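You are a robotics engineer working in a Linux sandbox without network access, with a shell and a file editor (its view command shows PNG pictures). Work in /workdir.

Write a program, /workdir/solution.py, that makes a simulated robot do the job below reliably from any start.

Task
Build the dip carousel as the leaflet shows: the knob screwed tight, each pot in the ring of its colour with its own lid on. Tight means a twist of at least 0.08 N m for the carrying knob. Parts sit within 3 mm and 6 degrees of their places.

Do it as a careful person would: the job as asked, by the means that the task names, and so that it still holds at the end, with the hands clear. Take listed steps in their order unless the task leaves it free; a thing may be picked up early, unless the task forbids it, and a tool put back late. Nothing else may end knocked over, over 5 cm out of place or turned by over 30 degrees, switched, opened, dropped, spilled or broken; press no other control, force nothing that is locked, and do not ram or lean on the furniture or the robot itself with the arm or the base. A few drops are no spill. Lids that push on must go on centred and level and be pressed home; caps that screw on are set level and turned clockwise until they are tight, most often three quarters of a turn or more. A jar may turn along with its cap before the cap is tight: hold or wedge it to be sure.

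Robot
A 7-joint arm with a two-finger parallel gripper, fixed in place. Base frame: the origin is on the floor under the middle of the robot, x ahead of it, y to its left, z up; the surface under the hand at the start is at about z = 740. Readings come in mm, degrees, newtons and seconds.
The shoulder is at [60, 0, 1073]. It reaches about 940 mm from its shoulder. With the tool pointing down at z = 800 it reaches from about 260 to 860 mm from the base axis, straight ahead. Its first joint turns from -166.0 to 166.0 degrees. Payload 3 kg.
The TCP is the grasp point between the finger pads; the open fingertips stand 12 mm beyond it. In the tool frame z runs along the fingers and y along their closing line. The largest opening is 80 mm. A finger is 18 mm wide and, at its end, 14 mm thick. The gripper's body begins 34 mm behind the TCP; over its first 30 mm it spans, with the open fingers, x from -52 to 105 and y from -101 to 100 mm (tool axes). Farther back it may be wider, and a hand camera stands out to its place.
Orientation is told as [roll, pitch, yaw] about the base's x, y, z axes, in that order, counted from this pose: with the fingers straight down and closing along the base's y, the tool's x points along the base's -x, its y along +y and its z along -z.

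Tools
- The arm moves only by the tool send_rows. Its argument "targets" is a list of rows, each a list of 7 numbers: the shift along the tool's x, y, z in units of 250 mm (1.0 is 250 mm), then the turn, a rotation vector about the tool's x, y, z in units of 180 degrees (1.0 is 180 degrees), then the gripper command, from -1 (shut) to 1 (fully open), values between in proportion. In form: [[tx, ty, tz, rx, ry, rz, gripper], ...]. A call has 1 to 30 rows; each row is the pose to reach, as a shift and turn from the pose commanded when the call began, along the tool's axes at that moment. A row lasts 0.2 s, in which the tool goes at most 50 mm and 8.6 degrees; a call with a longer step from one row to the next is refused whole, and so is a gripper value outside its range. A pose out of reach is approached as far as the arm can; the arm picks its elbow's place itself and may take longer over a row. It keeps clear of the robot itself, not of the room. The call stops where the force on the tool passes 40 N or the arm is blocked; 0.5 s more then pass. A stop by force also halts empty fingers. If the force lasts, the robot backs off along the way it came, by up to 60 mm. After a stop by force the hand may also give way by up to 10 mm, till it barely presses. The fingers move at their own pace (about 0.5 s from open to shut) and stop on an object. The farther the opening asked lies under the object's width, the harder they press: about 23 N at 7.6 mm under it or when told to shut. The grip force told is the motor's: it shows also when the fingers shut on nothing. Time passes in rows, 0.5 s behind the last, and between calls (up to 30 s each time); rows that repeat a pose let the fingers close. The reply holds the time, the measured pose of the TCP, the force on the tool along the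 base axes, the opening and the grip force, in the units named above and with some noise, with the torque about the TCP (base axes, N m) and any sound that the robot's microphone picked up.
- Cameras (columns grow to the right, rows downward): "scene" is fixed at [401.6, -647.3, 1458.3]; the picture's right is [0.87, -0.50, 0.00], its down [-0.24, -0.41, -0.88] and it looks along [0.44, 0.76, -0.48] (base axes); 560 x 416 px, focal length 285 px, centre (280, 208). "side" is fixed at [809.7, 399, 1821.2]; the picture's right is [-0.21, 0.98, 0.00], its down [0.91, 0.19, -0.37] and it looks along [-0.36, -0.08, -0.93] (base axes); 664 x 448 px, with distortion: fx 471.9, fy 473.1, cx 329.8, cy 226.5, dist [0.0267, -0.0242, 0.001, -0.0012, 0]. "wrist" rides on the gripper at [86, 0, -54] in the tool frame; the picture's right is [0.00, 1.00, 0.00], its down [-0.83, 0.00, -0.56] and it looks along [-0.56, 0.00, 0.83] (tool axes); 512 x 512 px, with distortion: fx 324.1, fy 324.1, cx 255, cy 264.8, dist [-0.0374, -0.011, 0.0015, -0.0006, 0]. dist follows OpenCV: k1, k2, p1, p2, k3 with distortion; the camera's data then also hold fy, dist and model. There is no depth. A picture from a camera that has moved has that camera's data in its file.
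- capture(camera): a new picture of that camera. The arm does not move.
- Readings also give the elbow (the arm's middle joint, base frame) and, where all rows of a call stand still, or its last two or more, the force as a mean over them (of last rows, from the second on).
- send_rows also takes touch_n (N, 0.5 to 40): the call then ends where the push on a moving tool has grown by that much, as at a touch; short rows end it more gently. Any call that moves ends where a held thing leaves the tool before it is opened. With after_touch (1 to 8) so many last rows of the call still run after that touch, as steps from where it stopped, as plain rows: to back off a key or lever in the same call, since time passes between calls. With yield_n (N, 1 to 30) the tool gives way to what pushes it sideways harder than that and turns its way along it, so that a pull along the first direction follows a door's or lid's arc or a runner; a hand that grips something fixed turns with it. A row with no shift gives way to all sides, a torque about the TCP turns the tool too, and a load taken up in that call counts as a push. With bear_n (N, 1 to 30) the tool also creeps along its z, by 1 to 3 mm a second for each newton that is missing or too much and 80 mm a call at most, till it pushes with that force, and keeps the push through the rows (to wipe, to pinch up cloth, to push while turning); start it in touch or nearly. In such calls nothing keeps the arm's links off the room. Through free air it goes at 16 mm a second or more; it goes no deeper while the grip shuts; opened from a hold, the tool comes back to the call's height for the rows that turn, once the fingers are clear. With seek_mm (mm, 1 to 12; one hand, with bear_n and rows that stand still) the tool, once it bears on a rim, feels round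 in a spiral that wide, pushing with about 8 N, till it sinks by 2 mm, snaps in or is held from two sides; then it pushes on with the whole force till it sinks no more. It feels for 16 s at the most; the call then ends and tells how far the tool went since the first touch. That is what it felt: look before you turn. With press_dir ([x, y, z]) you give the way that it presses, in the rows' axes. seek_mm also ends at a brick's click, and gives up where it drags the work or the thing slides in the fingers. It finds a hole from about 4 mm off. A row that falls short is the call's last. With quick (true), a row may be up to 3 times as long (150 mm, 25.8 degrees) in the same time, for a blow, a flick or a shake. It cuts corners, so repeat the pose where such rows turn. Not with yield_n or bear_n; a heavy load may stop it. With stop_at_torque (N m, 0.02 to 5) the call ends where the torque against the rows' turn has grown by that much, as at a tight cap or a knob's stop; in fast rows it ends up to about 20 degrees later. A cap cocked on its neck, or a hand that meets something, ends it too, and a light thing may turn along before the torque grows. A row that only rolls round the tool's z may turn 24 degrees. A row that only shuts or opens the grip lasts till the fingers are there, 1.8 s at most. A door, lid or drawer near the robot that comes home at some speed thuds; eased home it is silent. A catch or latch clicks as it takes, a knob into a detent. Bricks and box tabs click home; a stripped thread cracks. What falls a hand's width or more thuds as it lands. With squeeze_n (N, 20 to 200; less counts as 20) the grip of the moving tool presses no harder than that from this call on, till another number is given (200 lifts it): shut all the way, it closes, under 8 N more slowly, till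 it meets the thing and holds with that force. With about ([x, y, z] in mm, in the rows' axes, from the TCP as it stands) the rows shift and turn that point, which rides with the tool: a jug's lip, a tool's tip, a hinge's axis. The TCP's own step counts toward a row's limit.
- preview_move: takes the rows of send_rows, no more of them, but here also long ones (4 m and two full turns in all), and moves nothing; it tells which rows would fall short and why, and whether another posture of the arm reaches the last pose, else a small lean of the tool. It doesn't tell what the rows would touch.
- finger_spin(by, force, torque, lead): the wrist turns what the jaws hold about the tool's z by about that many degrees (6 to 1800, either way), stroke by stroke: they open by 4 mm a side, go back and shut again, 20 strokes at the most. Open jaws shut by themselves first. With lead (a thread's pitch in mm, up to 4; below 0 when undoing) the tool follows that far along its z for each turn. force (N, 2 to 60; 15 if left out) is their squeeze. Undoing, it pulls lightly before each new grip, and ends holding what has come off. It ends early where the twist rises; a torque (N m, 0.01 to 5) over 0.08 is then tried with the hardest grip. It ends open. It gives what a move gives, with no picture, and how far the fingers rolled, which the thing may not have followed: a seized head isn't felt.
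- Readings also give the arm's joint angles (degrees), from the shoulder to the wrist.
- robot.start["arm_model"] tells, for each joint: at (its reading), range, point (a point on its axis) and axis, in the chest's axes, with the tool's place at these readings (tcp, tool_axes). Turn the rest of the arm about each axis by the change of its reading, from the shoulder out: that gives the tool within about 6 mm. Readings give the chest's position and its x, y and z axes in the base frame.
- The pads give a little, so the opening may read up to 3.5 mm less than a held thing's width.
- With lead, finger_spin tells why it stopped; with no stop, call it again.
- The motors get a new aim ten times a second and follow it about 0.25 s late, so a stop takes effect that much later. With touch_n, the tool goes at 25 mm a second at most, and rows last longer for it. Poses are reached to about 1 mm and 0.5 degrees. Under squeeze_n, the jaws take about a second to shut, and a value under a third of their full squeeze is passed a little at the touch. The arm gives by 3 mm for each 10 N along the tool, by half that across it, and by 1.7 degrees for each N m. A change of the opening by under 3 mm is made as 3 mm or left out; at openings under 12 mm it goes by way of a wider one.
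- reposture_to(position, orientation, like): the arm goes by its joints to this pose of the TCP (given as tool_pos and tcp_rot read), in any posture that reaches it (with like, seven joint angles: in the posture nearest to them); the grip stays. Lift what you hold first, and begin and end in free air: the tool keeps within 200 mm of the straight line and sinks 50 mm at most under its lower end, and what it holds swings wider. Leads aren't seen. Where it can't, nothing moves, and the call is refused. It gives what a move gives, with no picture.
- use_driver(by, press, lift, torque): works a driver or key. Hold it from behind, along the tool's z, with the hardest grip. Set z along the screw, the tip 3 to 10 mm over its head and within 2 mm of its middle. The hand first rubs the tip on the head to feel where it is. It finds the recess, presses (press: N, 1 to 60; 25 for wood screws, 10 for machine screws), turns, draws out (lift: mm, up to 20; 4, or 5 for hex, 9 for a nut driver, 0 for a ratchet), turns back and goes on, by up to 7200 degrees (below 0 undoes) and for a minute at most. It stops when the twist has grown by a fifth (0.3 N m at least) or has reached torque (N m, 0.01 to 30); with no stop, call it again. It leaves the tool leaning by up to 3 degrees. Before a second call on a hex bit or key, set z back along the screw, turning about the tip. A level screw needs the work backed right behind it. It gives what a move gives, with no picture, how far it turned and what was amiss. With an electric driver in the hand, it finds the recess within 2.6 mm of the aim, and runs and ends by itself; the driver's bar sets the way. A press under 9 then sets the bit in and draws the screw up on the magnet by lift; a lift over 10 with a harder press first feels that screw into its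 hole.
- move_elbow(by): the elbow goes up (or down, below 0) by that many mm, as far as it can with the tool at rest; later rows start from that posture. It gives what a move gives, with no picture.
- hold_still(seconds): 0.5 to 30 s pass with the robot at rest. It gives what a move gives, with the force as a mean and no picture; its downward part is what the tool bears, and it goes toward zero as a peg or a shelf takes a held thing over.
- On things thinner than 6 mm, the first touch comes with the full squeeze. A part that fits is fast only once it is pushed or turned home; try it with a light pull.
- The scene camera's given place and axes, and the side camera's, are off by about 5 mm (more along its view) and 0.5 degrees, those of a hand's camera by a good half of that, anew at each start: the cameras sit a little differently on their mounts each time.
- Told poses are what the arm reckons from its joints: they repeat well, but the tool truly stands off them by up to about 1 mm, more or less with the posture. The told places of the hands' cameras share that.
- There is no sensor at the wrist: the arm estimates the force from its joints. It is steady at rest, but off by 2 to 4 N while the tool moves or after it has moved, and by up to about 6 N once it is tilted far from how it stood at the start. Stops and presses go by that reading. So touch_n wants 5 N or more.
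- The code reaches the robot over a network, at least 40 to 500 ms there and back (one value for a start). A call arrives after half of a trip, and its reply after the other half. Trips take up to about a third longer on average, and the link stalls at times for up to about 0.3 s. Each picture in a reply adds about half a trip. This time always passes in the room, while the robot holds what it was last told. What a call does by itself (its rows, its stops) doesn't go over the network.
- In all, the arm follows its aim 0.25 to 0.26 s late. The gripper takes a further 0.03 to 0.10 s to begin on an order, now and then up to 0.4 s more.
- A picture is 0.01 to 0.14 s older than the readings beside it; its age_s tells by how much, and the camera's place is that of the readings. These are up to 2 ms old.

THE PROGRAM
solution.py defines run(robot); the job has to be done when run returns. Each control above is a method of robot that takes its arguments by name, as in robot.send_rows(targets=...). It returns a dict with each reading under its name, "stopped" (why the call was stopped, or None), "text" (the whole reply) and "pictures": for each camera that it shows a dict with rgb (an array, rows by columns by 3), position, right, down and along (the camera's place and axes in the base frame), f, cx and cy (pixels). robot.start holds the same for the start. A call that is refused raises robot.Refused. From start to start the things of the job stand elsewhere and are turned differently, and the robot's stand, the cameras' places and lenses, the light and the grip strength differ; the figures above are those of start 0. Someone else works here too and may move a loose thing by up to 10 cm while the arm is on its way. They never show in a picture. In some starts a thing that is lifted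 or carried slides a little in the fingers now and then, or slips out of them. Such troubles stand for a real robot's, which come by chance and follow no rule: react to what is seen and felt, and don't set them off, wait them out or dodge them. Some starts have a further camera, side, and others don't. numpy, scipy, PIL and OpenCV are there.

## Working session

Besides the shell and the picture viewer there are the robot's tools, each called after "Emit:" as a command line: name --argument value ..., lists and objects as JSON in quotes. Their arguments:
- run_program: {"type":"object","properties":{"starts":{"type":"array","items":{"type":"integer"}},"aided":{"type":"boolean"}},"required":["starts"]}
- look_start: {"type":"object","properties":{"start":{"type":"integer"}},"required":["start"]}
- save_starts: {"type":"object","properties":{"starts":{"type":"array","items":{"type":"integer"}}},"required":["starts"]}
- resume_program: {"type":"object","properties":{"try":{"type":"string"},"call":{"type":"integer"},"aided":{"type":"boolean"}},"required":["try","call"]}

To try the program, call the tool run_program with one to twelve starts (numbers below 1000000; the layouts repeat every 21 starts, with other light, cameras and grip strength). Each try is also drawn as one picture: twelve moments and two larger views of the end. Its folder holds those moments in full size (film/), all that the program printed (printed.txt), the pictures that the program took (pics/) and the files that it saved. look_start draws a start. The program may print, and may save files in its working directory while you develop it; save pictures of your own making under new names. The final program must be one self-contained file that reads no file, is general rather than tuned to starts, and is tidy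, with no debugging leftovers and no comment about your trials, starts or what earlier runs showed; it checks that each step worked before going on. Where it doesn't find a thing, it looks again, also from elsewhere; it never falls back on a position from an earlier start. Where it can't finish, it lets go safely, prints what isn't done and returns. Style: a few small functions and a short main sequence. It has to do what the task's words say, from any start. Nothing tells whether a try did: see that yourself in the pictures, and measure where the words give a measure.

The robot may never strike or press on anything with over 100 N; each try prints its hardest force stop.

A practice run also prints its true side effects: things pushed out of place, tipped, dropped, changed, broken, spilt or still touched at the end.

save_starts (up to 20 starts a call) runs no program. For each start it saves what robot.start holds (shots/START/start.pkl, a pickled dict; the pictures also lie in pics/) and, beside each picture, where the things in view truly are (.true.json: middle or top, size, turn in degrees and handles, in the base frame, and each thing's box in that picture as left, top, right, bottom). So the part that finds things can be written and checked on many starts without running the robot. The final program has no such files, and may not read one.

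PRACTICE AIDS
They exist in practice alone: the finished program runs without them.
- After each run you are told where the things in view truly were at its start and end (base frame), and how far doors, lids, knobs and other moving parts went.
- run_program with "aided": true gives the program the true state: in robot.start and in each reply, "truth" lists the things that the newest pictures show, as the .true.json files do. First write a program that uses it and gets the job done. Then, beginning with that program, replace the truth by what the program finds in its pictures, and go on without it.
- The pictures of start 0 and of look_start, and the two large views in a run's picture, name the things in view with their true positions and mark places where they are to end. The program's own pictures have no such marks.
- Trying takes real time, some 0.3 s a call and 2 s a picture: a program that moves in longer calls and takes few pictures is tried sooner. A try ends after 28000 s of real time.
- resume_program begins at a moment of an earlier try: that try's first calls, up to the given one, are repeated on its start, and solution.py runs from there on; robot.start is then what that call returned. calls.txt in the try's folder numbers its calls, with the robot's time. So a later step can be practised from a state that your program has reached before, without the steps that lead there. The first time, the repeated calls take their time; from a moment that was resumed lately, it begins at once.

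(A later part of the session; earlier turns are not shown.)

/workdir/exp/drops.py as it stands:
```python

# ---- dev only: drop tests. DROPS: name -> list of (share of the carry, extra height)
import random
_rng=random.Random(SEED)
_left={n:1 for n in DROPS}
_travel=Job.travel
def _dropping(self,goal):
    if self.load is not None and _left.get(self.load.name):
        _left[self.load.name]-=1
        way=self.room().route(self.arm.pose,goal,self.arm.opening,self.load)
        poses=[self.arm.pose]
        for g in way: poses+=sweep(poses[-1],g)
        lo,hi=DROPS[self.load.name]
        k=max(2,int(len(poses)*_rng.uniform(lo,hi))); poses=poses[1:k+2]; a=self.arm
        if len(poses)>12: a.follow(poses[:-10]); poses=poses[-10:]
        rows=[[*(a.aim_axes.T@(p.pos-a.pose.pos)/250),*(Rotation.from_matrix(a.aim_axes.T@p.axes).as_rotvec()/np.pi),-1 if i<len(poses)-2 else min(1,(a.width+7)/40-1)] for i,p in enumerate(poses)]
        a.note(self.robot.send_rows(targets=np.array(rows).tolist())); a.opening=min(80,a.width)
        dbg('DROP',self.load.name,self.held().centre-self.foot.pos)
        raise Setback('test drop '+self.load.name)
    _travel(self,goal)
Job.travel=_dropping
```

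Emit:
run_program --starts '[275,279,283,286,290,292]' --aided true

```text
start 275: the program ran to its end; ended at 1759 s after 613 calls; force stops 0; side effects: none; picture: runs/036_start275/film.png
truly, at the start (base frame, mm): bearing ring middle [398.0, 140.0, 747.0], turned -50.0 degrees; carousel turntable middle [134.0, 642.0, 753.0], turned 34.0 degrees; spacer tube middle [156.0, 337.0, 765.0], turned -54.0 degrees; garnish dish middle [319.0, 532.0, 747.0], turned -79.0 degrees; red dip pot middle [708.0, 116.0, 762.0], turned 100.0 degrees; red pot lid middle [343.0, 223.0, 755.0], turned 15.0 degrees; yellow dip pot middle [742.0, 336.0, 762.0], turned -108.0 degrees; yellow pot lid middle [221.0, 271.0, 755.0], turned -81.0 degrees; green dip pot middle [531.0, 339.0, 762.0], turned -39.0 degrees; green pot lid middle [557.0, 117.0, 755.0], turned 111.0 degrees; blue dip pot middle [481.0, 283.0, 762.0], turned 137.0 degrees; blue pot lid middle [621.0, 197.0, 755.0], turned -26.0 degrees; purple dip pot middle [819.0, 269.0, 762.0], turned 116.0 degrees; purple pot lid middle [474.0, 35.0, 755.0], turned 165.0 degrees; carrying knob middle [345.0, 105.0, 756.0], turned 122.0 degrees; juice pan middle [700.0, -133.0, 755.0], turned -20.0 degrees
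truly, at the end (base frame, mm): bearing ring middle [396.0, 382.0, 773.0], turned -10.0 degrees; carousel turntable middle [396.0, 382.0, 793.0], turned -6.0 degrees; spacer tube middle [396.0, 382.0, 831.0], turned -125.0 degrees; garnish dish middle [396.0, 382.0, 863.0], turned -71.0 degrees; red dip pot middle [389.0, 313.0, 812.0], turned -100.0 degrees; red pot lid middle [388.0, 313.0, 842.0], turned -115.0 degrees; yellow dip pot middle [460.0, 354.0, 812.0], turned -58.0 degrees; yellow pot lid middle [460.0, 354.0, 842.0], turned -156.0 degrees; green dip pot middle [442.0, 433.0, 812.0], turned 26.0 degrees; green pot lid middle [442.0, 434.0, 842.0], turned 90.0 degrees; blue dip pot middle [360.0, 443.0, 812.0], turned -23.0 degrees; blue pot lid middle [361.0, 443.0, 842.0], turned 4.0 degrees; purple dip pot middle [329.0, 367.0, 812.0], turned 56.0 degrees; purple pot lid middle [329.0, 368.0, 842.0], turned -85.0 degrees; carrying knob middle [396.0, 382.0, 881.0], turned -40.0 degrees; marble carousel foot middle [396.0, 382.0, 806.0], turned -46.0 degrees
test drop spacer
test drop dish
the arm did not get to its pose (stopped in row 4: the held thing left the tool; the commanded pose is now the measured one)
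the arm did not get to its pose (out of reach)
test drop green pot
test drop green lid
The carousel is built.

start 279: the program ran to its end; ended at 2217 s after 1011 calls; force stops 0; side effects: none; picture: runs/036_start279/film.png
truly, at the start (base frame, mm): bearing ring middle [327.0, 663.0, 747.0], turned 128.0 degrees; carousel turntable middle [219.0, 786.0, 753.0], turned -47.0 degrees; spacer tube middle [288.0, 448.0, 765.0], turned 55.0 degrees; garnish dish middle [158.0, 575.0, 747.0], turned -47.0 degrees; red dip pot middle [800.0, 435.0, 762.0], turned 107.0 degrees; red pot lid middle [736.0, 501.0, 755.0], turned -34.0 degrees; yellow dip pot middle [624.0, 485.0, 762.0], turned 102.0 degrees; yellow pot lid middle [389.0, 361.0, 755.0], turned -36.0 degrees; green dip pot middle [296.0, 597.0, 762.0], turned -48.0 degrees; green pot lid middle [485.0, 366.0, 755.0], turned 40.0 degrees; blue dip pot middle [694.0, 297.0, 762.0], turned 63.0 degrees; blue pot lid middle [503.0, 226.0, 755.0], turned -140.0 degrees; purple dip pot middle [570.0, 169.0, 762.0], turned 93.0 degrees; purple pot lid middle [667.0, 223.0, 755.0], turned -135.0 degrees; carrying knob middle [395.0, 722.0, 756.0], turned 159.0 degrees; marble carousel foot middle [467.0, 523.0, 806.0], turned -45.0 degrees
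truly, at the end (base frame, mm): bearing ring middle [467.0, 523.0, 773.0], turned 129.0 degrees; carousel turntable middle [467.0, 523.0, 793.0], turned -48.0 degrees; spacer tube middle [366.0, 473.0, 752.0], turned -82.0 degrees; garnish dish middle [158.0, 575.0, 747.0], turned -47.0 degrees; red dip pot middle [800.0, 435.0, 762.0], turned 107.0 degrees; red pot lid middle [736.0, 501.0, 755.0], turned -34.0 degrees; yellow dip pot middle [624.0, 485.0, 762.0], turned 102.0 degrees; yellow pot lid middle [389.0, 361.0, 755.0], turned -36.0 degrees; green dip pot middle [296.0, 597.0, 762.0], turned -48.0 degrees; green pot lid middle [485.0, 366.0, 755.0], turned 40.0 degrees; blue dip pot middle [694.0, 297.0, 762.0], turned 63.0 degrees; blue pot lid middle [503.0, 226.0, 755.0], turned -140.0 degrees; purple dip pot middle [570.0, 169.0, 762.0], turned 93.0 degrees; purple pot lid middle [667.0, 223.0, 755.0], turned -135.0 degrees; carrying knob middle [395.0, 722.0, 756.0], turned 159.0 degrees; marble carousel foot middle [467.0, 523.0, 806.0], turned -45.0 degrees
test drop spacer
the spacer was not found
the spacer was not found
the spacer was not found
the spacer was not found
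the spacer was not found
the spacer was not found
the spacer was not found
the spacer was not found
the spacer was not found
the spacer was not found
the spacer was not found
the jaws did not close on the spacer
the spacer was not found
the spacer was not found
the spacer was not found
Not done: spacer, dish, knob, red pot, yellow pot, green pot, blue pot, purple pot, red lid, yellow lid, green lid, blue lid, purple lid.

start 283: the program ran to its end; ended at 2191 s after 817 calls; force stops 0; side effects: none; picture: runs/036_start283/film.png
truly, at the start (base frame, mm): bearing ring middle [447.0, 449.0, 747.0], turned -76.0 degrees; carousel turntable middle [648.0, 538.0, 753.0], turned -89.0 degrees; spacer tube middle [451.0, 692.0, 765.0], turned -32.0 degrees; garnish dish middle [453.0, 535.0, 747.0], turned 118.0 degrees; red dip pot middle [858.0, -63.0, 762.0], turned 11.0 degrees; red pot lid middle [445.0, 188.0, 755.0], turned -157.0 degrees; yellow dip pot middle [691.0, 44.0, 762.0], turned -56.0 degrees; yellow pot lid middle [432.0, 329.0, 755.0], turned 146.0 degrees; green dip pot middle [563.0, -55.0, 762.0], turned 58.0 degrees; green pot lid middle [580.0, 139.0, 755.0], turned 172.0 degrees; blue dip pot middle [447.0, 4.0, 762.0], turned 46.0 degrees; blue pot lid middle [462.0, 98.0, 755.0], turned -87.0 degrees; purple dip pot middle [746.0, 166.0, 762.0], turned -2.0 degrees; purple pot lid middle [606.0, 57.0, 755.0], turned -95.0 degrees; carrying knob middle [525.0, 376.0, 756.0], turned -126.0 degrees; wheel knob middle [585.0, -170.0, 751.0], turned -90.0 degrees
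truly, at the end (base frame, mm): bearing ring middle [649.0, 291.0, 773.0], turned -97.0 degrees; carousel turntable middle [650.0, 291.0, 793.0], turned -99.0 degrees; spacer tube middle [650.0, 290.0, 831.0], turned -109.0 degrees; garnish dish middle [650.0, 290.0, 863.0], turned 83.0 degrees; red dip pot middle [580.0, 302.0, 812.0], turned -35.0 degrees; red pot lid middle [445.0, 188.0, 755.0], turned -157.0 degrees; yellow dip pot middle [618.0, 229.0, 812.0], turned -36.0 degrees; yellow pot lid middle [432.0, 329.0, 755.0], turned 146.0 degrees; green dip pot middle [649.0, 160.0, 764.0], turned 124.0 degrees; green pot lid middle [540.0, 273.0, 755.0], turned -150.0 degrees; blue dip pot middle [447.0, 4.0, 762.0], turned 46.0 degrees; blue pot lid middle [462.0, 98.0, 755.0], turned -87.0 degrees; purple dip pot middle [746.0, 166.0, 762.0], turned -2.0 degrees; purple pot lid middle [603.0, 56.0, 755.0], turned -98.0 degrees; carrying knob middle [650.0, 290.0, 881.0], turned -45.0 degrees; carousel leaflet middle [899.0, 228.0, 873.0], turned -92.0 degrees
test drop spacer
test drop dish
test drop green pot
test drop green lid
the green pot can't be reached
the green pot can't be reached
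the green pot can't be reached
the green pot can't be reached
the green pot can't be reached
the green pot can't be reached
the green pot can't be reached
the green pot can't be reached
Not done: green pot, blue pot, purple pot, red lid, yellow lid, green lid, blue lid, purple lid.

start 286: the program ran to its end; ended at 2012 s after 858 calls; force stops 0; side effects: none; picture: runs/036_start286/film.png
truly, at the start (base frame, mm): bearing ring middle [508.0, 508.0, 747.0], turned -157.0 degrees; carousel turntable middle [681.0, 553.0, 753.0], turned 103.0 degrees; spacer tube middle [536.0, 361.0, 765.0], turned 97.0 degrees; garnish dish middle [493.0, 714.0, 747.0], turned 25.0 degrees; red dip pot middle [764.0, -131.0, 762.0], turned 108.0 degrees; red pot lid middle [822.0, 9.0, 755.0], turned -72.0 degrees; yellow dip pot middle [784.0, 88.0, 762.0], turned -175.0 degrees; yellow pot lid middle [526.0, 297.0, 755.0], turned -61.0 degrees; green dip pot middle [666.0, 24.0, 762.0], turned -161.0 degrees; green pot lid middle [493.0, 167.0, 755.0], turned 105.0 degrees; blue dip pot middle [558.0, 54.0, 762.0], turned -164.0 degrees; blue pot lid middle [525.0, -65.0, 755.0], turned -171.0 degrees; purple dip pot middle [638.0, -107.0, 762.0], turned -101.0 degrees; purple pot lid middle [695.0, 102.0, 755.0], turned -109.0 degrees; carrying knob middle [604.0, 136.0, 756.0], turned -21.0 degrees; marble carousel foot middle [700.0, 290.0, 806.0], turned -90.0 degrees
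truly, at the end (base frame, mm): bearing ring middle [701.0, 289.0, 773.0], turned -174.0 degrees; carousel turntable middle [701.0, 289.0, 793.0], turned 96.0 degrees; spacer tube middle [701.0, 289.0, 831.0], turned 115.0 degrees; garnish dish middle [701.0, 289.0, 863.0], turned -63.0 degrees; red dip pot middle [770.0, 297.0, 812.0], turned 118.0 degrees; red pot lid middle [769.0, 297.0, 842.0], turned -52.0 degrees; yellow dip pot middle [714.0, 358.0, 812.0], turned -124.0 degrees; yellow pot lid middle [714.0, 357.0, 842.0], turned -59.0 degrees; green dip pot middle [639.0, 325.0, 812.0], turned 61.0 degrees; green pot lid middle [640.0, 324.0, 842.0], turned -169.0 degrees; blue dip pot middle [649.0, 242.0, 812.0], turned 167.0 degrees; blue pot lid middle [648.0, 242.0, 842.0], turned -130.0 degrees; purple dip pot middle [729.0, 226.0, 812.0], turned -41.0 degrees; purple pot lid middle [729.0, 226.0, 842.0], turned 170.0 degrees; carrying knob middle [701.0, 289.0, 881.0], turned -75.0 degrees; marble carousel foot middle [701.0, 289.0, 806.0], turned -90.0 degrees
the bearing is not where it was
test drop spacer
the spacer was not found
the spacer was not found
the spacer was not found
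test drop dish
test drop green pot
test drop green lid
The carousel is built.

start 290: the program ran to its end; ended at 1555 s after 620 calls; force stops 0; side effects: none; picture: runs/036_start290/film.png
truly, at the start (base frame, mm): bearing ring middle [408.0, 323.0, 747.0], turned -171.0 degrees; carousel turntable middle [590.0, 525.0, 753.0], turned -50.0 degrees; spacer tube middle [470.0, 753.0, 765.0], turned 116.0 degrees; garnish dish middle [397.0, 537.0, 747.0], turned -89.0 degrees; red dip pot middle [734.0, -136.0, 762.0], turned -31.0 degrees; red pot lid middle [441.0, 23.0, 755.0], turned 92.0 degrees; yellow dip pot middle [487.0, -89.0, 762.0], turned 119.0 degrees; yellow pot lid middle [651.0, 108.0, 755.0], turned 11.0 degrees; green dip pot middle [611.0, 16.0, 762.0], turned -168.0 degrees; green pot lid middle [462.0, 245.0, 755.0], turned 26.0 degrees; blue dip pot middle [573.0, -77.0, 762.0], turned -2.0 degrees; blue pot lid middle [526.0, 145.0, 755.0], turned 50.0 degrees; purple dip pot middle [708.0, 2.0, 762.0], turned 72.0 degrees; purple pot lid middle [518.0, 47.0, 755.0], turned 143.0 degrees; carrying knob middle [400.0, 137.0, 756.0], turned -39.0 degrees; marble carousel foot middle [600.0, 290.0, 806.0], turned -90.0 degrees
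truly, at the end (base frame, mm): bearing ring middle [600.0, 290.0, 773.0], turned 169.0 degrees; carousel turntable middle [600.0, 290.0, 793.0], turned -71.0 degrees; spacer tube middle [600.0, 290.0, 831.0], turned 75.0 degrees; garnish dish middle [600.0, 290.0, 863.0], turned -115.0 degrees; red dip pot middle [534.0, 267.0, 812.0], turned 109.0 degrees; red pot lid middle [534.0, 268.0, 842.0], turned -146.0 degrees; yellow dip pot middle [601.0, 220.0, 812.0], turned 119.0 degrees; yellow pot lid middle [602.0, 220.0, 842.0], turned -105.0 degrees; green dip pot middle [668.0, 270.0, 812.0], turned 152.0 degrees; green pot lid middle [668.0, 270.0, 842.0], turned -75.0 degrees; blue dip pot middle [640.0, 347.0, 812.0], turned 47.0 degrees; blue pot lid middle [639.0, 348.0, 842.0], turned 66.0 degrees; purple dip pot middle [558.0, 346.0, 812.0], turned -8.0 degrees; purple pot lid middle [558.0, 345.0, 842.0], turned -167.0 degrees; carrying knob middle [600.0, 290.0, 881.0], turned -60.0 degrees; marble carousel foot middle [600.0, 290.0, 806.0], turned -90.0 degrees
test drop spacer
test drop dish
test drop green pot
test drop green lid
The carousel is built.

start 292: the program ran to its end; ended at 1326 s after 541 calls; force stops 0; side effects: none; picture: runs/036_start292/film.png
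truly, at the start (base frame, mm): bearing ring middle [352.0, 372.0, 747.0], turned 78.0 degrees; carousel turntable middle [541.0, 438.0, 753.0], turned -54.0 degrees; spacer tube middle [357.0, 487.0, 765.0], turned -134.0 degrees; garnish dish middle [431.0, 669.0, 747.0], turned 123.0 degrees; red dip pot middle [560.0, -219.0, 762.0], turned -96.0 degrees; red pot lid middle [431.0, -141.0, 755.0], turned -8.0 degrees; yellow dip pot middle [516.0, -62.0, 762.0], turned 104.0 degrees; yellow pot lid middle [446.0, 41.0, 755.0], turned 102.0 degrees; green dip pot middle [317.0, 119.0, 762.0], turned 8.0 degrees; green pot lid middle [531.0, -139.0, 755.0], turned 3.0 degrees; blue dip pot middle [610.0, -72.0, 762.0], turned -14.0 degrees; blue pot lid middle [391.0, -49.0, 755.0], turned -113.0 degrees; purple dip pot middle [779.0, -74.0, 762.0], turned 9.0 degrees; purple pot lid middle [625.0, 49.0, 755.0], turned -61.0 degrees; carrying knob middle [327.0, 227.0, 756.0], turned -33.0 degrees; marble carousel foot middle [550.0, 190.0, 806.0], turned -90.0 degrees
truly, at the end (base frame, mm): bearing ring middle [550.0, 191.0, 773.0], turned 47.0 degrees; carousel turntable middle [550.0, 191.0, 793.0], turned -74.0 degrees; spacer tube middle [550.0, 190.0, 831.0], turned 160.0 degrees; garnish dish middle [550.0, 190.0, 863.0], turned 52.0 degrees; red dip pot middle [483.0, 171.0, 812.0], turned 35.0 degrees; red pot lid middle [484.0, 171.0, 842.0], turned 142.0 degrees; yellow dip pot middle [548.0, 120.0, 812.0], turned 4.0 degrees; yellow pot lid middle [547.0, 120.0, 842.0], turned 100.0 degrees; green dip pot middle [615.0, 167.0, 812.0], turned -23.0 degrees; green pot lid middle [615.0, 167.0, 842.0], turned -57.0 degrees; blue dip pot middle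 [594.0, 245.0, 812.0], turned 36.0 degrees; blue pot lid middle [595.0, 245.0, 842.0], turned -73.0 degrees; purple dip pot middle [511.0, 249.0, 812.0], turned -91.0 degrees; purple pot lid middle [511.0, 248.0, 842.0], turned -111.0 degrees; carrying knob middle [550.0, 190.0, 881.0], turned -69.0 degrees; marble carousel foot middle [550.0, 190.0, 806.0], turned -90.0 degrees
test drop spacer
test drop dish
test drop green pot
test drop green lid
The carousel is built.
```

```bash
cd /workdir && ls && wc -l src/*.py && cat build.sh && cat mkdrop.sh && cat mkrestore.sh
```

```text
build.sh
cache
common.py
dev.py
ed.py
exp
final_v1.py
geo.py
geo1.py
log.txt
mkdrop.sh
mkrestore.sh
mont.py
par.pkl
pics
runs
sh2.py
shots
show.py
solution.py
src
src_ctx5_a
src_ctx6_a
src_ctx7_a
src_ctx8_a
start0
summ.py
t1.py
t10.py
t11.py
t12.py
t13.py
t14.py
t15.py
t16.py
t17.py
t18.py
t19.py
t2.py
t20.py
t21.py
t22.py
t23.py
t24.py
t25.py
t26.py
t27.py
t28.py
t29.py
t3.py
t30.py
t31.py
t32.py
t33.py
t34.py
t35.py
t36.py
t37.py
t38.py
t39.py
t4.py
t40.py
t41.py
t42.py
t43.py
t44.py
t45.py
t46.py
t47.py
t48.py
t5.py
t50.py
t51.py
t52.py
t53.py
t54.py
t55.py
t56.py
t57.py
t58.py
t59.py
t6.py
t60.py
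t61.py
t62.py
t63.py
t64.py
t65.py
t66.py
t7.py
t8.py
t9.py
v
   55 src/10_head.py
  174 src/20_arm.py
  203 src/30_parts.py
  386 src/40_vision.py
   75 src/50_room.py
  241 src/55_plan.py
  617 src/60_job.py
 1751 total
#!/bin/bash
# ./build.sh dev | final
cd /workdir
if [ "$1" = final ]; then cat src/*.py | grep -v '#dbg$' > solution.py; else cat src/*.py exp/devtail.py > solution.py; fi
python -c "import ast;ast.parse(open('/workdir/solution.py').read())" && wc -l solution.py
#!/bin/bash
# mkdrop.sh seed lo hi [names...]
cd /workdir; ./build.sh dev >/dev/null
s=$1; lo=$2; hi=$3; shift 3
echo "SEED=$s; DROPS={n:($lo,$hi) for n in ORDER if any(k in n for k in '''${*:-a e i o}'''.split())}" >> solution.py
cat exp/drops.py >> solution.py
#!/bin/bash
# ./mkrestore.sh RUN N_DONE [lost name]
cd /workdir; ./build.sh dev; cat exp/restore.py >> solution.py
echo "_FROM='$1'; _DONE=ORDER[:$2]; _LOST=[n for n in ['$3'] if n]" >> solution.py
```

```bash
cd /workdir && cat src/60_job.py
```

```text
# ---------------------------------------------------------------- finding things

BOTH_SIDES = ((-85, -10), (85, -10))
ALL_SIDES = ((-85, 10), (0, 25), (85, -15), (175, 0))


class Job:
    """The robot and what it knows of the table."""

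    def __init__(self, robot):
        self.robot, self.arm = robot, Arm(robot)
        self.mishaps = (Setback, robot.Refused, ValueError, cv2.error)
        self.camera = Camera(robot.start["pictures"]["wrist"], self.arm)
        self.foot = self.clutter = None
        self.loose, self.seated, self.rings = {}, {}, {}
        self.lost = {}                              # where parts were last known to be
        self.first_views, self.first_parts = [], []
        self.load = None                            # the held part, in the tool's frame
        self.tight = False
        self.snags = []                             # the poses in which steps with the present part have failed
        self.shifts = cycle((0, 8, -8))             # so that each survey looks from other places

    def known(self, without=None):
        return [part for part in (self.foot, *self.loose.values(), *self.seated.values()) if part.name != without]

    def room(self, without=None):
        return Room(self.clutter, columns_of(self.known(without)), self.snags)

    def spots(self):
        """Places that are known to be on the table."""
        return np.array([(a.centre + b.centre) / 2 for a, b in combinations_with_replacement(self.first_parts, 2)])

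    def look(self, *poses):
        """Views from the poses, or from here."""
        views = []
            if pose is not None:
                self.arm.unwind()
                self.arm.move(pose)
            views.append(View(self.robot.capture(camera="wrist")["pictures"]["wrist"], self.arm, self.camera))
        return views

    def travel(self, goal):
        """Goes to the goal, clear of everything known; the last stretch is felt for where there is little room."""
        arm, room = self.arm, self.room()
        if self.load is None:
            arm.unwind()
        way = room.route(arm.pose, goal, arm.opening, self.load)
        if room.margins(goal, arm.opening)[1] > 25:
            return arm.move(*way)
        arm.move(*way[:-1])
        if arm.feel(goal, 15, step=5):
            raise Setback("the hand met something on its way down")

    def holds(self):
        return self.load is not None and self.arm.opening == 0 and -5 < self.arm.width - girth(self.load) < 2.5

    def held(self):
        return self.load.carried(self.arm.pos, self.arm.axes)

    def seat(self, name):
        """The part as it is to stand."""
        part = part_named(name)
        under = self.foot
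        if part.colour:
            under = self.rings[part.colour] if part.kind == "pot" else self.seated[f"{part.colour} pot"]
        return replace(part, pos=at_height(under.pos, TABLE + SEAT_HEIGHTS[part.kind]))

    def undone(self):
        return [name for name in ORDER if name not in self.seated or (name == "knob" and not self.tight)]


def viewpoint(target, yaw, tilt, distance):
    """The pose in which the camera looks at the target from that far."""
    camera = np.array([86.0, 0, -54]) + distance * np.array([-0.56, 0, 0.83])
    return Pose(target - tool_axes(yaw, tilt) @ camera, yaw, tilt).within_reach()


def lookouts(radius, angles, tilt):
    return [Pose(polar(radius, angle, LOOKOUT), angle, tilt) for angle in angles]


def look_around(job, target, sides):
    """Views of the target from these sides (yaw, tilt), each from as near as there is room."""
    arm, room, ahead, views = job.arm, job.room(), azimuth(target), []
    for yaw, tilt in sides if arm.pose.yaw < azimuth(arm.pos) + 45 else sides[::-1]:
        poses = (viewpoint(target - short * heading(ahead), ahead + yaw, tilt, distance)
                 for short in (0, 60, 120, 180) for distance in (270, 330, 390, 450))
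        job.travel(next((pose for pose in poses if room.free(pose, arm.opening)), arm.pose))
        views += job.look()
    return views


def calibrate(job, foot):
    """Looks at the foot from all sides, to learn its place and the camera's error. Returns the views."""
    target, ahead = foot.pos + 60 * UP, azimuth(foot.pos)
    job.camera.mount[:] = 0
    views = job.look(*(viewpoint(target, ahead + yaw, tilt, 230) for yaw, tilt in ALL_SIDES))
    rough, tries = refind(views[1:2], foot, 30, (10, 10, 0, 0, 0, 0)), []
    for depth in range(-12, 13, 3):   # the rims of the foot's chamfer are easily mistaken for each other
        job.camera.mount[2] = depth
        reaches = (5, 3, 2, 2, 2) if tries else (12, 8, 5, 3, 2, 2)
        rough = fit(views, rough, (10, 10, 0, 0, 0, 0), reaches, calibrate=True)
        tries.append((rough, job.camera.mount.copy()))
    foot, job.camera.mount = max(tries, key=lambda pair: pair[0].support)
    dbg("calib", foot.pos, job.camera.mount[:3], np.degrees(job.camera.mount[3:]), job.camera.place, Rotation.from_matrix(job.camera.axes).as_rotvec(degrees=True), [rated([view], foot).support for view in views])  #dbg
    if min(rated([view], foot).support for view in views) < CLEAR:
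        raise Setback("the foot is not where it seemed to be")
    job.foot = foot
    job.camera.white = np.median(colours_at(views, foot.pos + circle(50, 26)), 0)
    return views


def find_foot(job):
    views = []
    for pose in lookouts(400, (30, 0, 60, -30, 90, -60), 5):
        job.arm.rise(LOOKOUT)
        views += job.look(pose)
        found = candidates(views, Grid.around(polar(300, 0, 0), 900, 4.0), [("foot", 0)], NO_COLUMNS)
        if found:
            with suppress(Setback):
                return calibrate(job, found[0])
            views.clear()
    raise Setback("the foot was not found")


def stranger(job, part):
    """Whether what looks a little like a part is some other thing: it stood there while the part lay elsewhere."""
    before = rated(job.first_views, part)
    return (before.support > CHANCE and not any(part.overlaps(old) for old in job.first_parts)
            and any(old.name == part.name and before.merit < min(old.merit / 2, 100) for old in job.first_parts))


def echo(job, views, part, blockers=NO_COLUMNS):
    """Whether what looks like a part is a known one, which the pictures show better. An open pot resembles a lid."""
    twins = [other for other in job.known() if other is not job.foot
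             and np.linalg.norm(other.centre - part.centre) < (35 if other.colour == part.colour != "" else 10)]
    dbg("   twin", part.support, [rated(views, other, blockers).support for other in twins]) if twins and part.support > 0.3 else 0  #dbg
    return any(rated(views, other, blockers).support > part.support + 0.06
               or (other.kind == "pot" and np.linalg.norm((other.pos - part.centre)[:2]) < 12
                   and not mouth_amiss(views, other, blockers))
               for other in twins)


def scan(job, views, stances):
    """What may be parts on the table, the best attested first."""
    fixed = [job.foot, *job.seated.values()]
    grid, blockers = Grid.around(polar(500, azimuth(job.foot.pos), 0), 720, 2.5), columns_of(fixed)
    return [part for part in candidates(views, grid, stances, blockers) if part.merit > 25 and not stranger(job, part)
            and stands_free(views, part, blockers) and not any(part.overlaps(other) for other in fixed)]


def survey(job):
    """Views of the whole table."""
    ahead = azimuth(job.foot.pos) + next(job.shifts)
    job.arm.rise(LOOKOUT)
    job.arm.opening = 80.0
    return job.look(*lookouts(420, ahead + np.linspace(40, -44, 4), 5),
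                    *lookouts(620, ahead + np.linspace(-45, 30, 5), 10),
                    *lookouts(700, ahead + np.linspace(20, -55, 4), 0),
                    *lookouts(470, ahead + np.linspace(-70, 50, 5), 25))


def take_stock(job, views):
    """Notes the loose parts that the views show."""
    wanted = [name for name in ORDER if name not in job.seated]
    stances = [(kind, lean) for kind, lean in STANCES if any(name.endswith(kind) for name in wanted)]
    job.lost.update({name: part.centre for name, part in job.loose.items()})
    job.loose = {}
    for part in scan(job, views, stances):
        if part.name in wanted and not any(part.overlaps(other) for other in job.loose.values()):
            job.loose.setdefault(part.name, part)
    dbg("survey", *(f"{name}:{part.support:.2f}*{part.merit:.0f}" + f"/{part.lean:.0f}" * int(part.lean > 5) for name, part in job.loose.items()), "missing", set(wanted) - set(job.loose))  #dbg


def get_bearings(job):
    """Finds the foot, the parts and whatever else stands on the table. The wide views refine the camera's mount."""
    views = find_foot(job)
    job.arm.rise(LOOKOUT)
    behind = polar(radius_of(job.foot.pos) + 170, azimuth(job.foot.pos) - 15, LOOKOUT)
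    views += job.look(Pose(behind, azimuth(behind) + 135, 15).within_reach())   # shows how the leaflet leans back
    views += survey(job)
    job.foot = fit(views, job.foot, (10, 10, 0, 0, 0, 0), (5, 3, 2, 2, 2), calibrate=True)
    dbg("calib", job.foot.pos, job.camera.mount[:3], np.degrees(job.camera.mount[3:]), job.camera.place, Rotation.from_matrix(job.camera.axes).as_rotvec(degrees=True), [rated([view], job.foot).support for view in views[:4]])  #dbg
    take_stock(job, views)
    job.first_views, job.first_parts = views, job.known()
    job.clutter = Clutter(views, job.first_parts, job.foot)


def find(job, name):
    """Finds a part that has been moved or has fallen: first over the whole table, then from close by."""
    model, places = part_named(name), [job.lost.get(name, job.foot.centre)]
    views = survey(job)
    take_stock(job, views)
    job.loose.pop(name, None)
    for part in scan(job, views, [(model.kind, lean) for lean in model.shape.stances]):
        if part.name == name and not any(part.overlaps(other) for other in job.known()):
            places = [part.centre] + places * int(np.linalg.norm((part.centre - places[0])[:2]) > 110)
            break
    found = []
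    for place in places:
        views = look_around(job, at_height(place, TABLE + 30), ALL_SIDES)
        seen = tumbled(views, Grid.around(place, 130 + model.shape.radius, 2.0), name, columns_of(job.known()))
        found += [part for part in seen if part.merit > 15 and not stranger(job, part) and not echo(job, views, part)]
    dbg_found(job, name, found)  #dbg
    if not found:
        raise Setback(f"the {name} was not found")
    part = best_attested(found)[0]
    if not accept(job, part):
        job.loose[name] = part.settled() if part.bottom < TABLE + 2.5 and abs(part.lean - part.stance) < 5 else part


def confirm(job, name):
    """Checks from here that the part is still where it was. Returns its exact place."""
    views, old = job.look(), job.loose.pop(name)
    job.lost[name], blockers = old.centre, columns_of(job.known())
    part = refind(views, old, 25, (5, 5, 0, 0, 0, 15), blockers)
    if name == "turntable":
        rings = tuple(ring.seen_from(part.pos, part.frame) for ring in find_rings(views, part, blockers).values())
        part = rated(views, replace(part, rings=rings), blockers)
    dbg("confirm", name, part.support, part.centre - old.centre, truth_gap(part))  #dbg
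    miscoloured = part.colour and not looks_like(views, part, name, blockers)
    if part.support < CLEAR or miscoloured or mouth_amiss(views, part, blockers):
        raise Setback(f"the {name} is not where it was")
    return part


def check_load(job, views):
    """Finds how the part lies in the jaws now: it may have slid or swivelled between them, or rolled."""
    held, closing = job.held(), job.arm.axes[:, 1]
    frame = np.stack([np.cross(closing, held.axis), closing, held.axis], 1)
    swivel, rolls = min(200 / held.shape.radius, 8), (-8, -4, 0, 4, 8) if held.rings else (0,)
    guesses = [held.turned(frame @ np.radians([0, angle, roll]), held.centre + job.arm.axes @ [x, 0, z])
               for x, z, angle, roll in product(range(-6, 7, 3), range(-2, 8, 3), (-swivel, 0, swivel), rolls)]
    moved = clearest(fit(views, guess, (3, 0.3, 3, 0.3, 5, 5), (6, 4, 3, 2), frame=frame) for guess in guesses)
    still = fit(views, held, (0.4, 0.3, 0.4, 0.3, 0.5, 1), (3, 2), frame=frame)
    dbg_load(job, still, moved)  #dbg
    if max(moved.support, still.support) < CLEAR:
        raise Setback(f"the {held.name} lies askew in the jaws")
    if moved.support > 1.25 * still.support + 0.06:
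        job.load = moved.seen_from(job.arm.pos, job.arm.axes)


def carousel_shift(job, views, blockers):
    """How far the pictures show the carousel to have been moved."""
    base = job.seated.get("turntable", job.foot)
    blockers = columns_of([part for part in (*blockers, *job.seated.values()) if part.pos[2] > base.pos[2]])
    seen = refind(views, base, 120, (5, 5, 0, 0, 0, 0), blockers)
    dbg("   foot", seen.pos - base.pos, seen.support, seen.merit, rated(views, base, blockers).support) if np.linalg.norm(seen.pos - base.pos) > 1.5 else 0  #dbg
    clearer = seen.merit > 5 and seen.support > max(CLEAR, 1.3 * rated(views, base, blockers).support)
    return (seen.pos - base.pos) * clearer


def look_at_carousel(job, expected=()):
    """Looks at the carousel from two sides and updates the places of its parts. Returns the views."""
    views = look_around(job, job.foot.pos + 60 * UP, BOTH_SIDES)
    shift = carousel_shift(job, views, expected)
    if np.linalg.norm(shift) > 2:
        for part in (job.foot, *job.seated.values(), *job.rings.values()):
            part.pos = part.pos + shift
    if "turntable" in job.seated:
        turntable = job.seated["turntable"]
        others = [part for part in (*expected, *job.seated.values()) if part is not turntable]
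        rings = find_rings(views, turntable, columns_of(others))
        dbg("rings", bearing_of(rings["red"].pos - job.foot.pos), [ring.support for ring in rings.values()])  #dbg
        if np.median([ring.support for ring in rings.values()]) < CLEAR:
            raise Setback("the turntable's rings can't be made out")
        for part in job.seated.values():
            if part.colour:
                part.pos = part.pos + rings[part.colour].pos - job.rings[part.colour].pos
        job.rings = rings
    return views


def accept(job, part):
    """Counts a seen part as seated if it stands in its place. Returns whether it does."""
    seat = job.seat(part.name)
    lowest = TIGHT_KNOB if part.kind == "knob" else seat.pos[2]
    if (part.support < CLEAR or part.lean > 5 or np.linalg.norm((part.pos - seat.pos)[:2]) > 3.5
            or not lowest - 2.8 < part.pos[2] < seat.pos[2] + 2.8):
        return False
    seat.pos = at_height((part if part.colour else seat).pos, (part if part.kind == "knob" else seat).pos[2])
    job.seated[part.name] = seat
    return True


def sits(job, name, views=None):
    """Whether the pictures show the part in its place."""
    job.seated.pop(name, None)
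    views = views or look_at_carousel(job, [job.seat(name)])
    seat = job.seat(name)
    above = columns_of([part for part in job.known() if part.kind not in ("foot", "turntable")
                        and part.centre[2] > seat.pos[2]])
    heights = np.linspace(TIGHT_KNOB, seat.pos[2], 3) if name == "knob" else seat.pos[2:]
    guesses = [replace(seat, pos=at_height(seat.pos, z)) for z in heights]
    part = clearest(fit(views, guess, (2, 2, 3, 5, 5, 0), blockers=above) for guess in guesses)
    dbg("inspect", name, part.support, part.pos - seat.pos, part.lean, truth_of(name))  #dbg
    return not echo(job, views, part, above) and not mouth_amiss(views, part, above) and accept(job, part)


# ---------------------------------------------------------------- handling things

HOVER = 60.0   # above a grasp
PROBES = [(0, 0), (1.8, 0), (-1.8, 0), (3.6, 0), (-3.6, 0), (0, 1.8), (0, -1.8), (5.4, 0), (-5.4, 0)]


def centred(load):
    """The load as the closing jaws align it."""
    axis = unit(load.axis * ([0, 1, 0] if endwise(load) else [1, 0, 1]))
    return load.turned(np.cross(load.axis, axis), load.centre * [1, 0, 1])


def pick(job, name, grasp):
    arm, old = job.arm, job.loose[name]
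    dbg("pick", name, "yaw-az", wrap(grasp.yaw - azimuth(grasp.pos)), "tilt", grasp.tilt, "r", radius_of(grasp.pos))  #dbg
    arm.opening = opening_for(grasp.holding(old))
    job.travel(grasp.raised(HOVER))
    part = confirm(job, name)
    twist = wrap(bearing_of(part.axis) - bearing_of(old.axis)) if 8 < part.lean < 172 else 0
    grasp = Pose(part.centre + turn("z", twist) @ (grasp.pos - old.centre), grasp.yaw + twist, grasp.tilt)
    arm.move(grasp.raised(HOVER - 15))
    if arm.feel(grasp, 10, step=5):
        raise Setback(f"the hand met something on its way to the {name}")
    arm.jaws(0)
    dbg("grip", arm.width, arm.pos - grasp.pos, "q", arm.reply["joint angles"], grasp.posture()[3:])  #dbg
    job.load = centred(part.seen_from(arm.pos, arm.axes))
    if not job.holds():
        raise Setback(f"the jaws did not close on the {name}")
    away = at_height(part.centre - job.foot.pos, 0)
    tucked = SHAPES["turntable"].radius + part.shape.radius + 3 - np.linalg.norm(away)
    if tucked > 0 and "turntable" in job.seated and part.bottom < TABLE + 20:
        grasp = replace(grasp, pos=grasp.pos + tucked * unit(away))
        dbg("PRINT tucked", tucked)  #dbg
        arm.move(grasp.raised(2))
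    arm.move(grasp.raised(HOVER))


def let_go(job):
    """Opens the jaws and draws the hand up."""
    load, job.load = job.load, None
    job.lost[load.name] = load.carried(job.arm.pos, job.arm.axes).centre
    job.arm.jaws(max(opening_for(load), job.arm.width + SLACK))
    job.arm.rise(min(job.arm.pos[2] + HOVER, LOOKOUT))


def park(job):
    """Puts the held part on a free spot of the table."""
    pose, part = best_parking(job.room(), job.load, job.spots())
    if pose is None:
        raise Setback(f"there is no free spot for the {job.load.name}")
    job.travel(pose.raised(HOVER))
    job.arm.move(pose.raised(15))
    job.arm.feel(pose.raised(-4), 7, step=3)
    dbg("parked", part.centre, part.lean, pose.tilt, job.arm.pos - pose.pos)  #dbg
    rest = part.settled()
    if job.holds() and rest is not None and abs(rest.lean - part.lean) < 10:
        job.loose[part.name] = rest
    let_go(job)


def lower_into(job, seat, yaw):
    """Lowers the load through its seat's mouth; where it stands on the rim, it tries a little to the side."""
    arm, mouth = job.arm, MOUTHS.get(seat.kind, ROD_TOP)
    for ahead, aside in PROBES:
        end = release_height(seat, job.load)
        place = seat.pos + ahead * heading(yaw) + aside * heading(yaw + 90)
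        pose = seating_pose(job.load, at_height(place, mouth), yaw)
        arm.move(pose.raised(5))
        arm.feel(pose.raised(end - mouth - 4 * (end == seat.pos[2])), 8, step=3)
        depth = mouth - job.held().pos[2]
        dbg("down", seat.name, (ahead, aside), "yaw-az", wrap(pose.yaw - azimuth(pose.pos)), "tilt", pose.tilt, "above end", mouth - depth - end, arm.reply["contact_force"], "q", arm.reply["joint angles"], pose.posture()[3:], truth_of(seat.name))  #dbg
        if not job.holds():
            raise Setback(f"the {seat.name} slipped out")
        if depth > min((mouth - end) / 2 - 0.5, 6):
            return
        arm.move(pose.raised(10))
        check_load(job, job.look())
    raise Setback(f"the {seat.name} does not go in")


def start_thread(job):
    """Turns the knob about its own axis, so that its thread takes."""
    start = job.arm.pose
    place = job.load.carried(start.pos, start.axes).pos
    job.arm.follow([seating_pose(job.load, place, start.yaw - angle) for angle in range(3, FIRST_TURN + 1, 3)])
    dbg("turned", job.arm.reply["stopped"], job.arm.reply["contact_force"], truth_of("knob"))  #dbg


def place(job, name):
    seat = job.seat(name)
    cost, yaw = best_seating(job.room(), job.load, seat)
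    if cost == np.inf:
        raise Setback(f"the {name} can't be seated as it is held")
    job.travel(seating_pose(job.load, at_height(seat.pos, MOUTHS.get(seat.kind, ROD_TOP) + 20), yaw))
    views = job.look()
    check_load(job, views)
    if np.linalg.norm(carousel_shift(job, views, [job.held()])) > 5:
        raise Setback("the carousel seems to have been moved")
    lower_into(job, seat, yaw)
    if name == "knob":
        start_thread(job)
    let_go(job)


def parking_grasp(job, part, seating_cost, limit):
    """The grasp with which to move the part on the table first, if that makes its way cheaper than the limit."""
    room = job.room(part.name)
    cost, grasp = best_grasp(room, part, lambda load: parking_tilts(load)[0][0])
    if grasp is None or limit == np.inf:
        return grasp
    parked = best_parking(room, grasp.holding(part), job.spots())[1]
    rest = parked and parked.settled()
    return grasp if rest and cost + best_grasp(room, rest, seating_cost)[0] < limit else None


def ring_grasp(job, turntable):
    """The grasp of the turntable's nearest ring, and that ring."""
    room = job.room("turntable")
    rings = find_rings(look_around(job, turntable.centre, BOTH_SIDES), turntable, room.columns).values()
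    ring, *others = sorted(rings, key=lambda ring: radius_of(ring.pos))
    room.columns = np.r_[room.columns, columns_of(others), turntable.columns()[1:2]]
    return best_grasp(room, ring, lambda load: 0)[1], ring


def near_side_grasp(job, part):
    """A grasp as little short of the part's middle as the arm's length allows, and the part shifted by as much."""
    for share in (0.15, 0.3, 0.45, 0.6):
        handle = replace(part, pos=part.pos - share * part.shape.drums[-1][0] * heading(azimuth(part.pos)))
        grasp = best_grasp(job.room(part.name), handle, lambda load: 0)[1]
        if grasp is not None:
            break
    return grasp, handle


def draw_near(job, name):
    """Slides a part that lies too far off to be lifted towards the robot."""
    def shift_cost(shift):
        cramped = max(room.spot_cost(part.pos + share * shift, part.shape.radius) for share in (0.5, 1))
        awkward = room.cost(replace(grasp, pos=grasp.pos + shift), replace(handle, pos=handle.pos + shift))
        astray = np.linalg.norm((job.spots() - (part.pos + shift))[:, :2], axis=1).min()
        return max(radius_of(part.pos + shift) - 830, 0) + cramped + min(awkward, 300) + 5 * max(astray - 30, 0)

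    arm, room, part = job.arm, job.room(name), job.loose[name]
    grasp, handle = (ring_grasp if name == "turntable" else near_side_grasp)(job, part)
    if grasp is None:
        return make_room(job, name)
    shift = min((far * heading(azimuth(part.pos) + side) for far in range(30, 111, 10) for side in range(120, 241, 15)),
                key=shift_cost)
    dbg("PRINT draw", name, radius_of(part.pos), shift, wrap(grasp.yaw - azimuth(grasp.pos)), grasp.tilt, grasp.pos - part.pos)  #dbg
    opening = arm.opening = opening_for(grasp.holding(handle))
    job.travel(grasp.raised(HOVER))
    seen = confirm(job, name)
    grasp = replace(grasp, pos=grasp.pos + seen.centre - part.centre)
    if not arm.feel(grasp, 10, step=5):
        arm.jaws(0)
        dbg("pinch", arm.width, arm.pos - grasp.pos, arm.reply["joint angles"], truth_of(name))  #dbg
        arm.feel(replace(grasp, pos=grasp.pos + shift), 20)
        dbg("drawn", arm.width, arm.reply["stopped"], arm.reply["contact_force"], truth_of(name))  #dbg
        job.loose[name] = replace(seen, pos=seen.pos + (arm.pos - grasp.pos) * [1, 1, 0], rings=())
        arm.jaws(opening)
    arm.rise(arm.pos[2] + HOVER)


def make_room(job, name):
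    """Moves away a loose part that lies close to the named one."""
    part = job.loose[name]
    for other in sorted(job.loose.values(), key=lambda other: np.linalg.norm(other.centre - part.centre))[1:]:
        if np.linalg.norm(other.centre - part.centre) < other.shape.radius + part.shape.radius + 45:
            grasp = parking_grasp(job, other, None, np.inf)
            parked = grasp and best_parking(job.room(other.name), grasp.holding(other), job.spots())[1]
            if parked and np.linalg.norm(parked.centre - other.centre) > 20:
                pick(job, other.name, grasp)
                return park(job)
    job.lost[name] = job.loose.pop(name).centre
    raise Setback(f"the {name} can't be reached")


def bring(job, name):
    """Carries the part to its seat or, where it lies too awkwardly for that, to a better place on the table."""
    def seating_cost(load):
        return best_seating(room, load, job.seat(name))[0]

    part, room = job.loose[name], job.room(name)
    cost, grasp = best_grasp(room, part, seating_cost)
    detour = parking_grasp(job, part, seating_cost, cost - 25) if cost > 45 else None
    dbg("costs", name, cost, detour is not None)  #dbg
    if detour is not None:
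        pick(job, name, detour)
        park(job)
    elif grasp is not None:
        pick(job, name, grasp)
        place(job, name)
    elif name == "turntable" or radius_of(part.pos) > 860:
        draw_near(job, name)
    else:
        make_room(job, name)


def at_knob(job):
    """Brings the open jaws round the knob on the rod. Returns their pose."""
    knob = job.seated["knob"]
    grasp = grasp_pose(knob, azimuth(knob.pos) + 45, 0)
    job.arm.opening = opening_for(grasp.holding(knob))
    job.travel(grasp.raised(HOVER))
    if job.arm.feel(grasp, 10):
        raise Setback("the hand met something on its way to the knob")
    return grasp


def spin_knob(job):
    """Runs the knob down its thread. Returns whether it came to a stop."""
    arm, grasp = job.arm, at_knob(job)
    lowest = TIGHT_KNOB + SHAPES["knob"].stances[0] - 1
    for _ in range(6):
        arm.note(job.robot.finger_spin(by=540, force=25, torque=0.2, lead=PITCH))
        dbg("spin", arm.reply["stopped"], arm.pos, arm.pose.yaw, arm.pose.tilt, arm.width, truth_of("knob"))  #dbg
        if arm.reply["stopped"]:
            return True
        arm.move(replace(grasp.at(max(arm.pos[2], lowest)), yaw=arm.pose.yaw))
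    return False


def screw_knob(job):
    """Screws the knob down and twists it tight. One that sticks before it is down is backed off instead."""
    arm = job.arm
    stopped = spin_knob(job)
    if not sits(job, "knob"):
        raise Setback("the knob has come off the rod")
    grasp = at_knob(job)
    try:
        if job.seated["knob"].pos[2] < TIGHT_KNOB + 1.5:
            arm.jaws(0)
            arm.follow([replace(grasp, yaw=grasp.yaw - angle) for angle in range(2, 61, 2)], stop_at_torque=0.3)
            dbg("tighten", arm.reply["stopped"], arm.pose.yaw - grasp.yaw, arm.reply["ft_torque"], truth_of("knob"))  #dbg
            job.tight = "torque" in (arm.reply["stopped"] or "")
        elif stopped:
            arm.note(job.robot.finger_spin(by=-360, force=25, lead=-PITCH))
    finally:
        arm.jaws(opening_for(grasp.holding(job.seated["knob"])))
    arm.rise(arm.pos[2] + HOVER)


def free_hand(job):
    """After a setback: parks a part that is still held, and looks whether the carousel is as it was."""
    if job.holds():
        if np.linalg.norm((job.arm.pos - job.foot.pos)[:2]) < SHAPES["turntable"].radius:
            job.arm.rise(ROD_TOP + 90)
        park(job)
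        look_at_carousel(job)
    elif job.load is not None:
        let_go(job)


def pot_gone(job, part):
    """Whether the part is a lid that lies clear of its pot, and the pictures no longer show that pot in its ring."""
    return (part.kind == "lid" and np.linalg.norm(part.centre - job.seat(part.name).centre) > 30
            and not sits(job, f"{part.colour} pot"))


def advance(job, name, again):
    """Takes the next step that brings the part towards its place."""
    if name in job.loose:
        if not (again and pot_gone(job, job.loose[name])):
            bring(job, name)
    elif name in job.seated:
        screw_knob(job)
    elif not sits(job, name):
        find(job, name)


def build(job):
    """Works on the first part that is not in its place, anew after each setback. Returns whether all are."""
    steps = Counter()
    while job.undone():
        name = job.undone()[0]
        steps[name] += 1
        if steps[name] > 20:
            return False
        if steps[name] == 1:
            job.snags = []
        try:
            if job.load is None:
                advance(job, name, steps[name] > 4)
            else:
                free_hand(job)
        except job.mishaps as why:
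            print(why)
            job.snags.append(job.arm.pose)
            dbg_scene(job, name)  #dbg
    return True


def review(job):
    """Looks whether the lids, and so the pots, are still in their places. Returns whether all are."""
    views = look_at_carousel(job)
    return all([sits(job, f"{colour} lid", views) for colour in COLOURS])


def retire(job):
    """Leaves the hand empty and clear of everything."""
    for _ in range(3):
        with suppress(*job.mishaps):
            free_hand(job)
            return job.arm.rise(LOOKOUT)


def run(robot):
    job = Job(robot)
    try:
        get_bearings(job)
        for _ in range(3):
            if not build(job) or review(job):
                break
    except job.mishaps as why:
        print(why)
    retire(job)
    print(f"Not done: {', '.join(job.undone())}." if job.undone() else "The carousel is built.")
```

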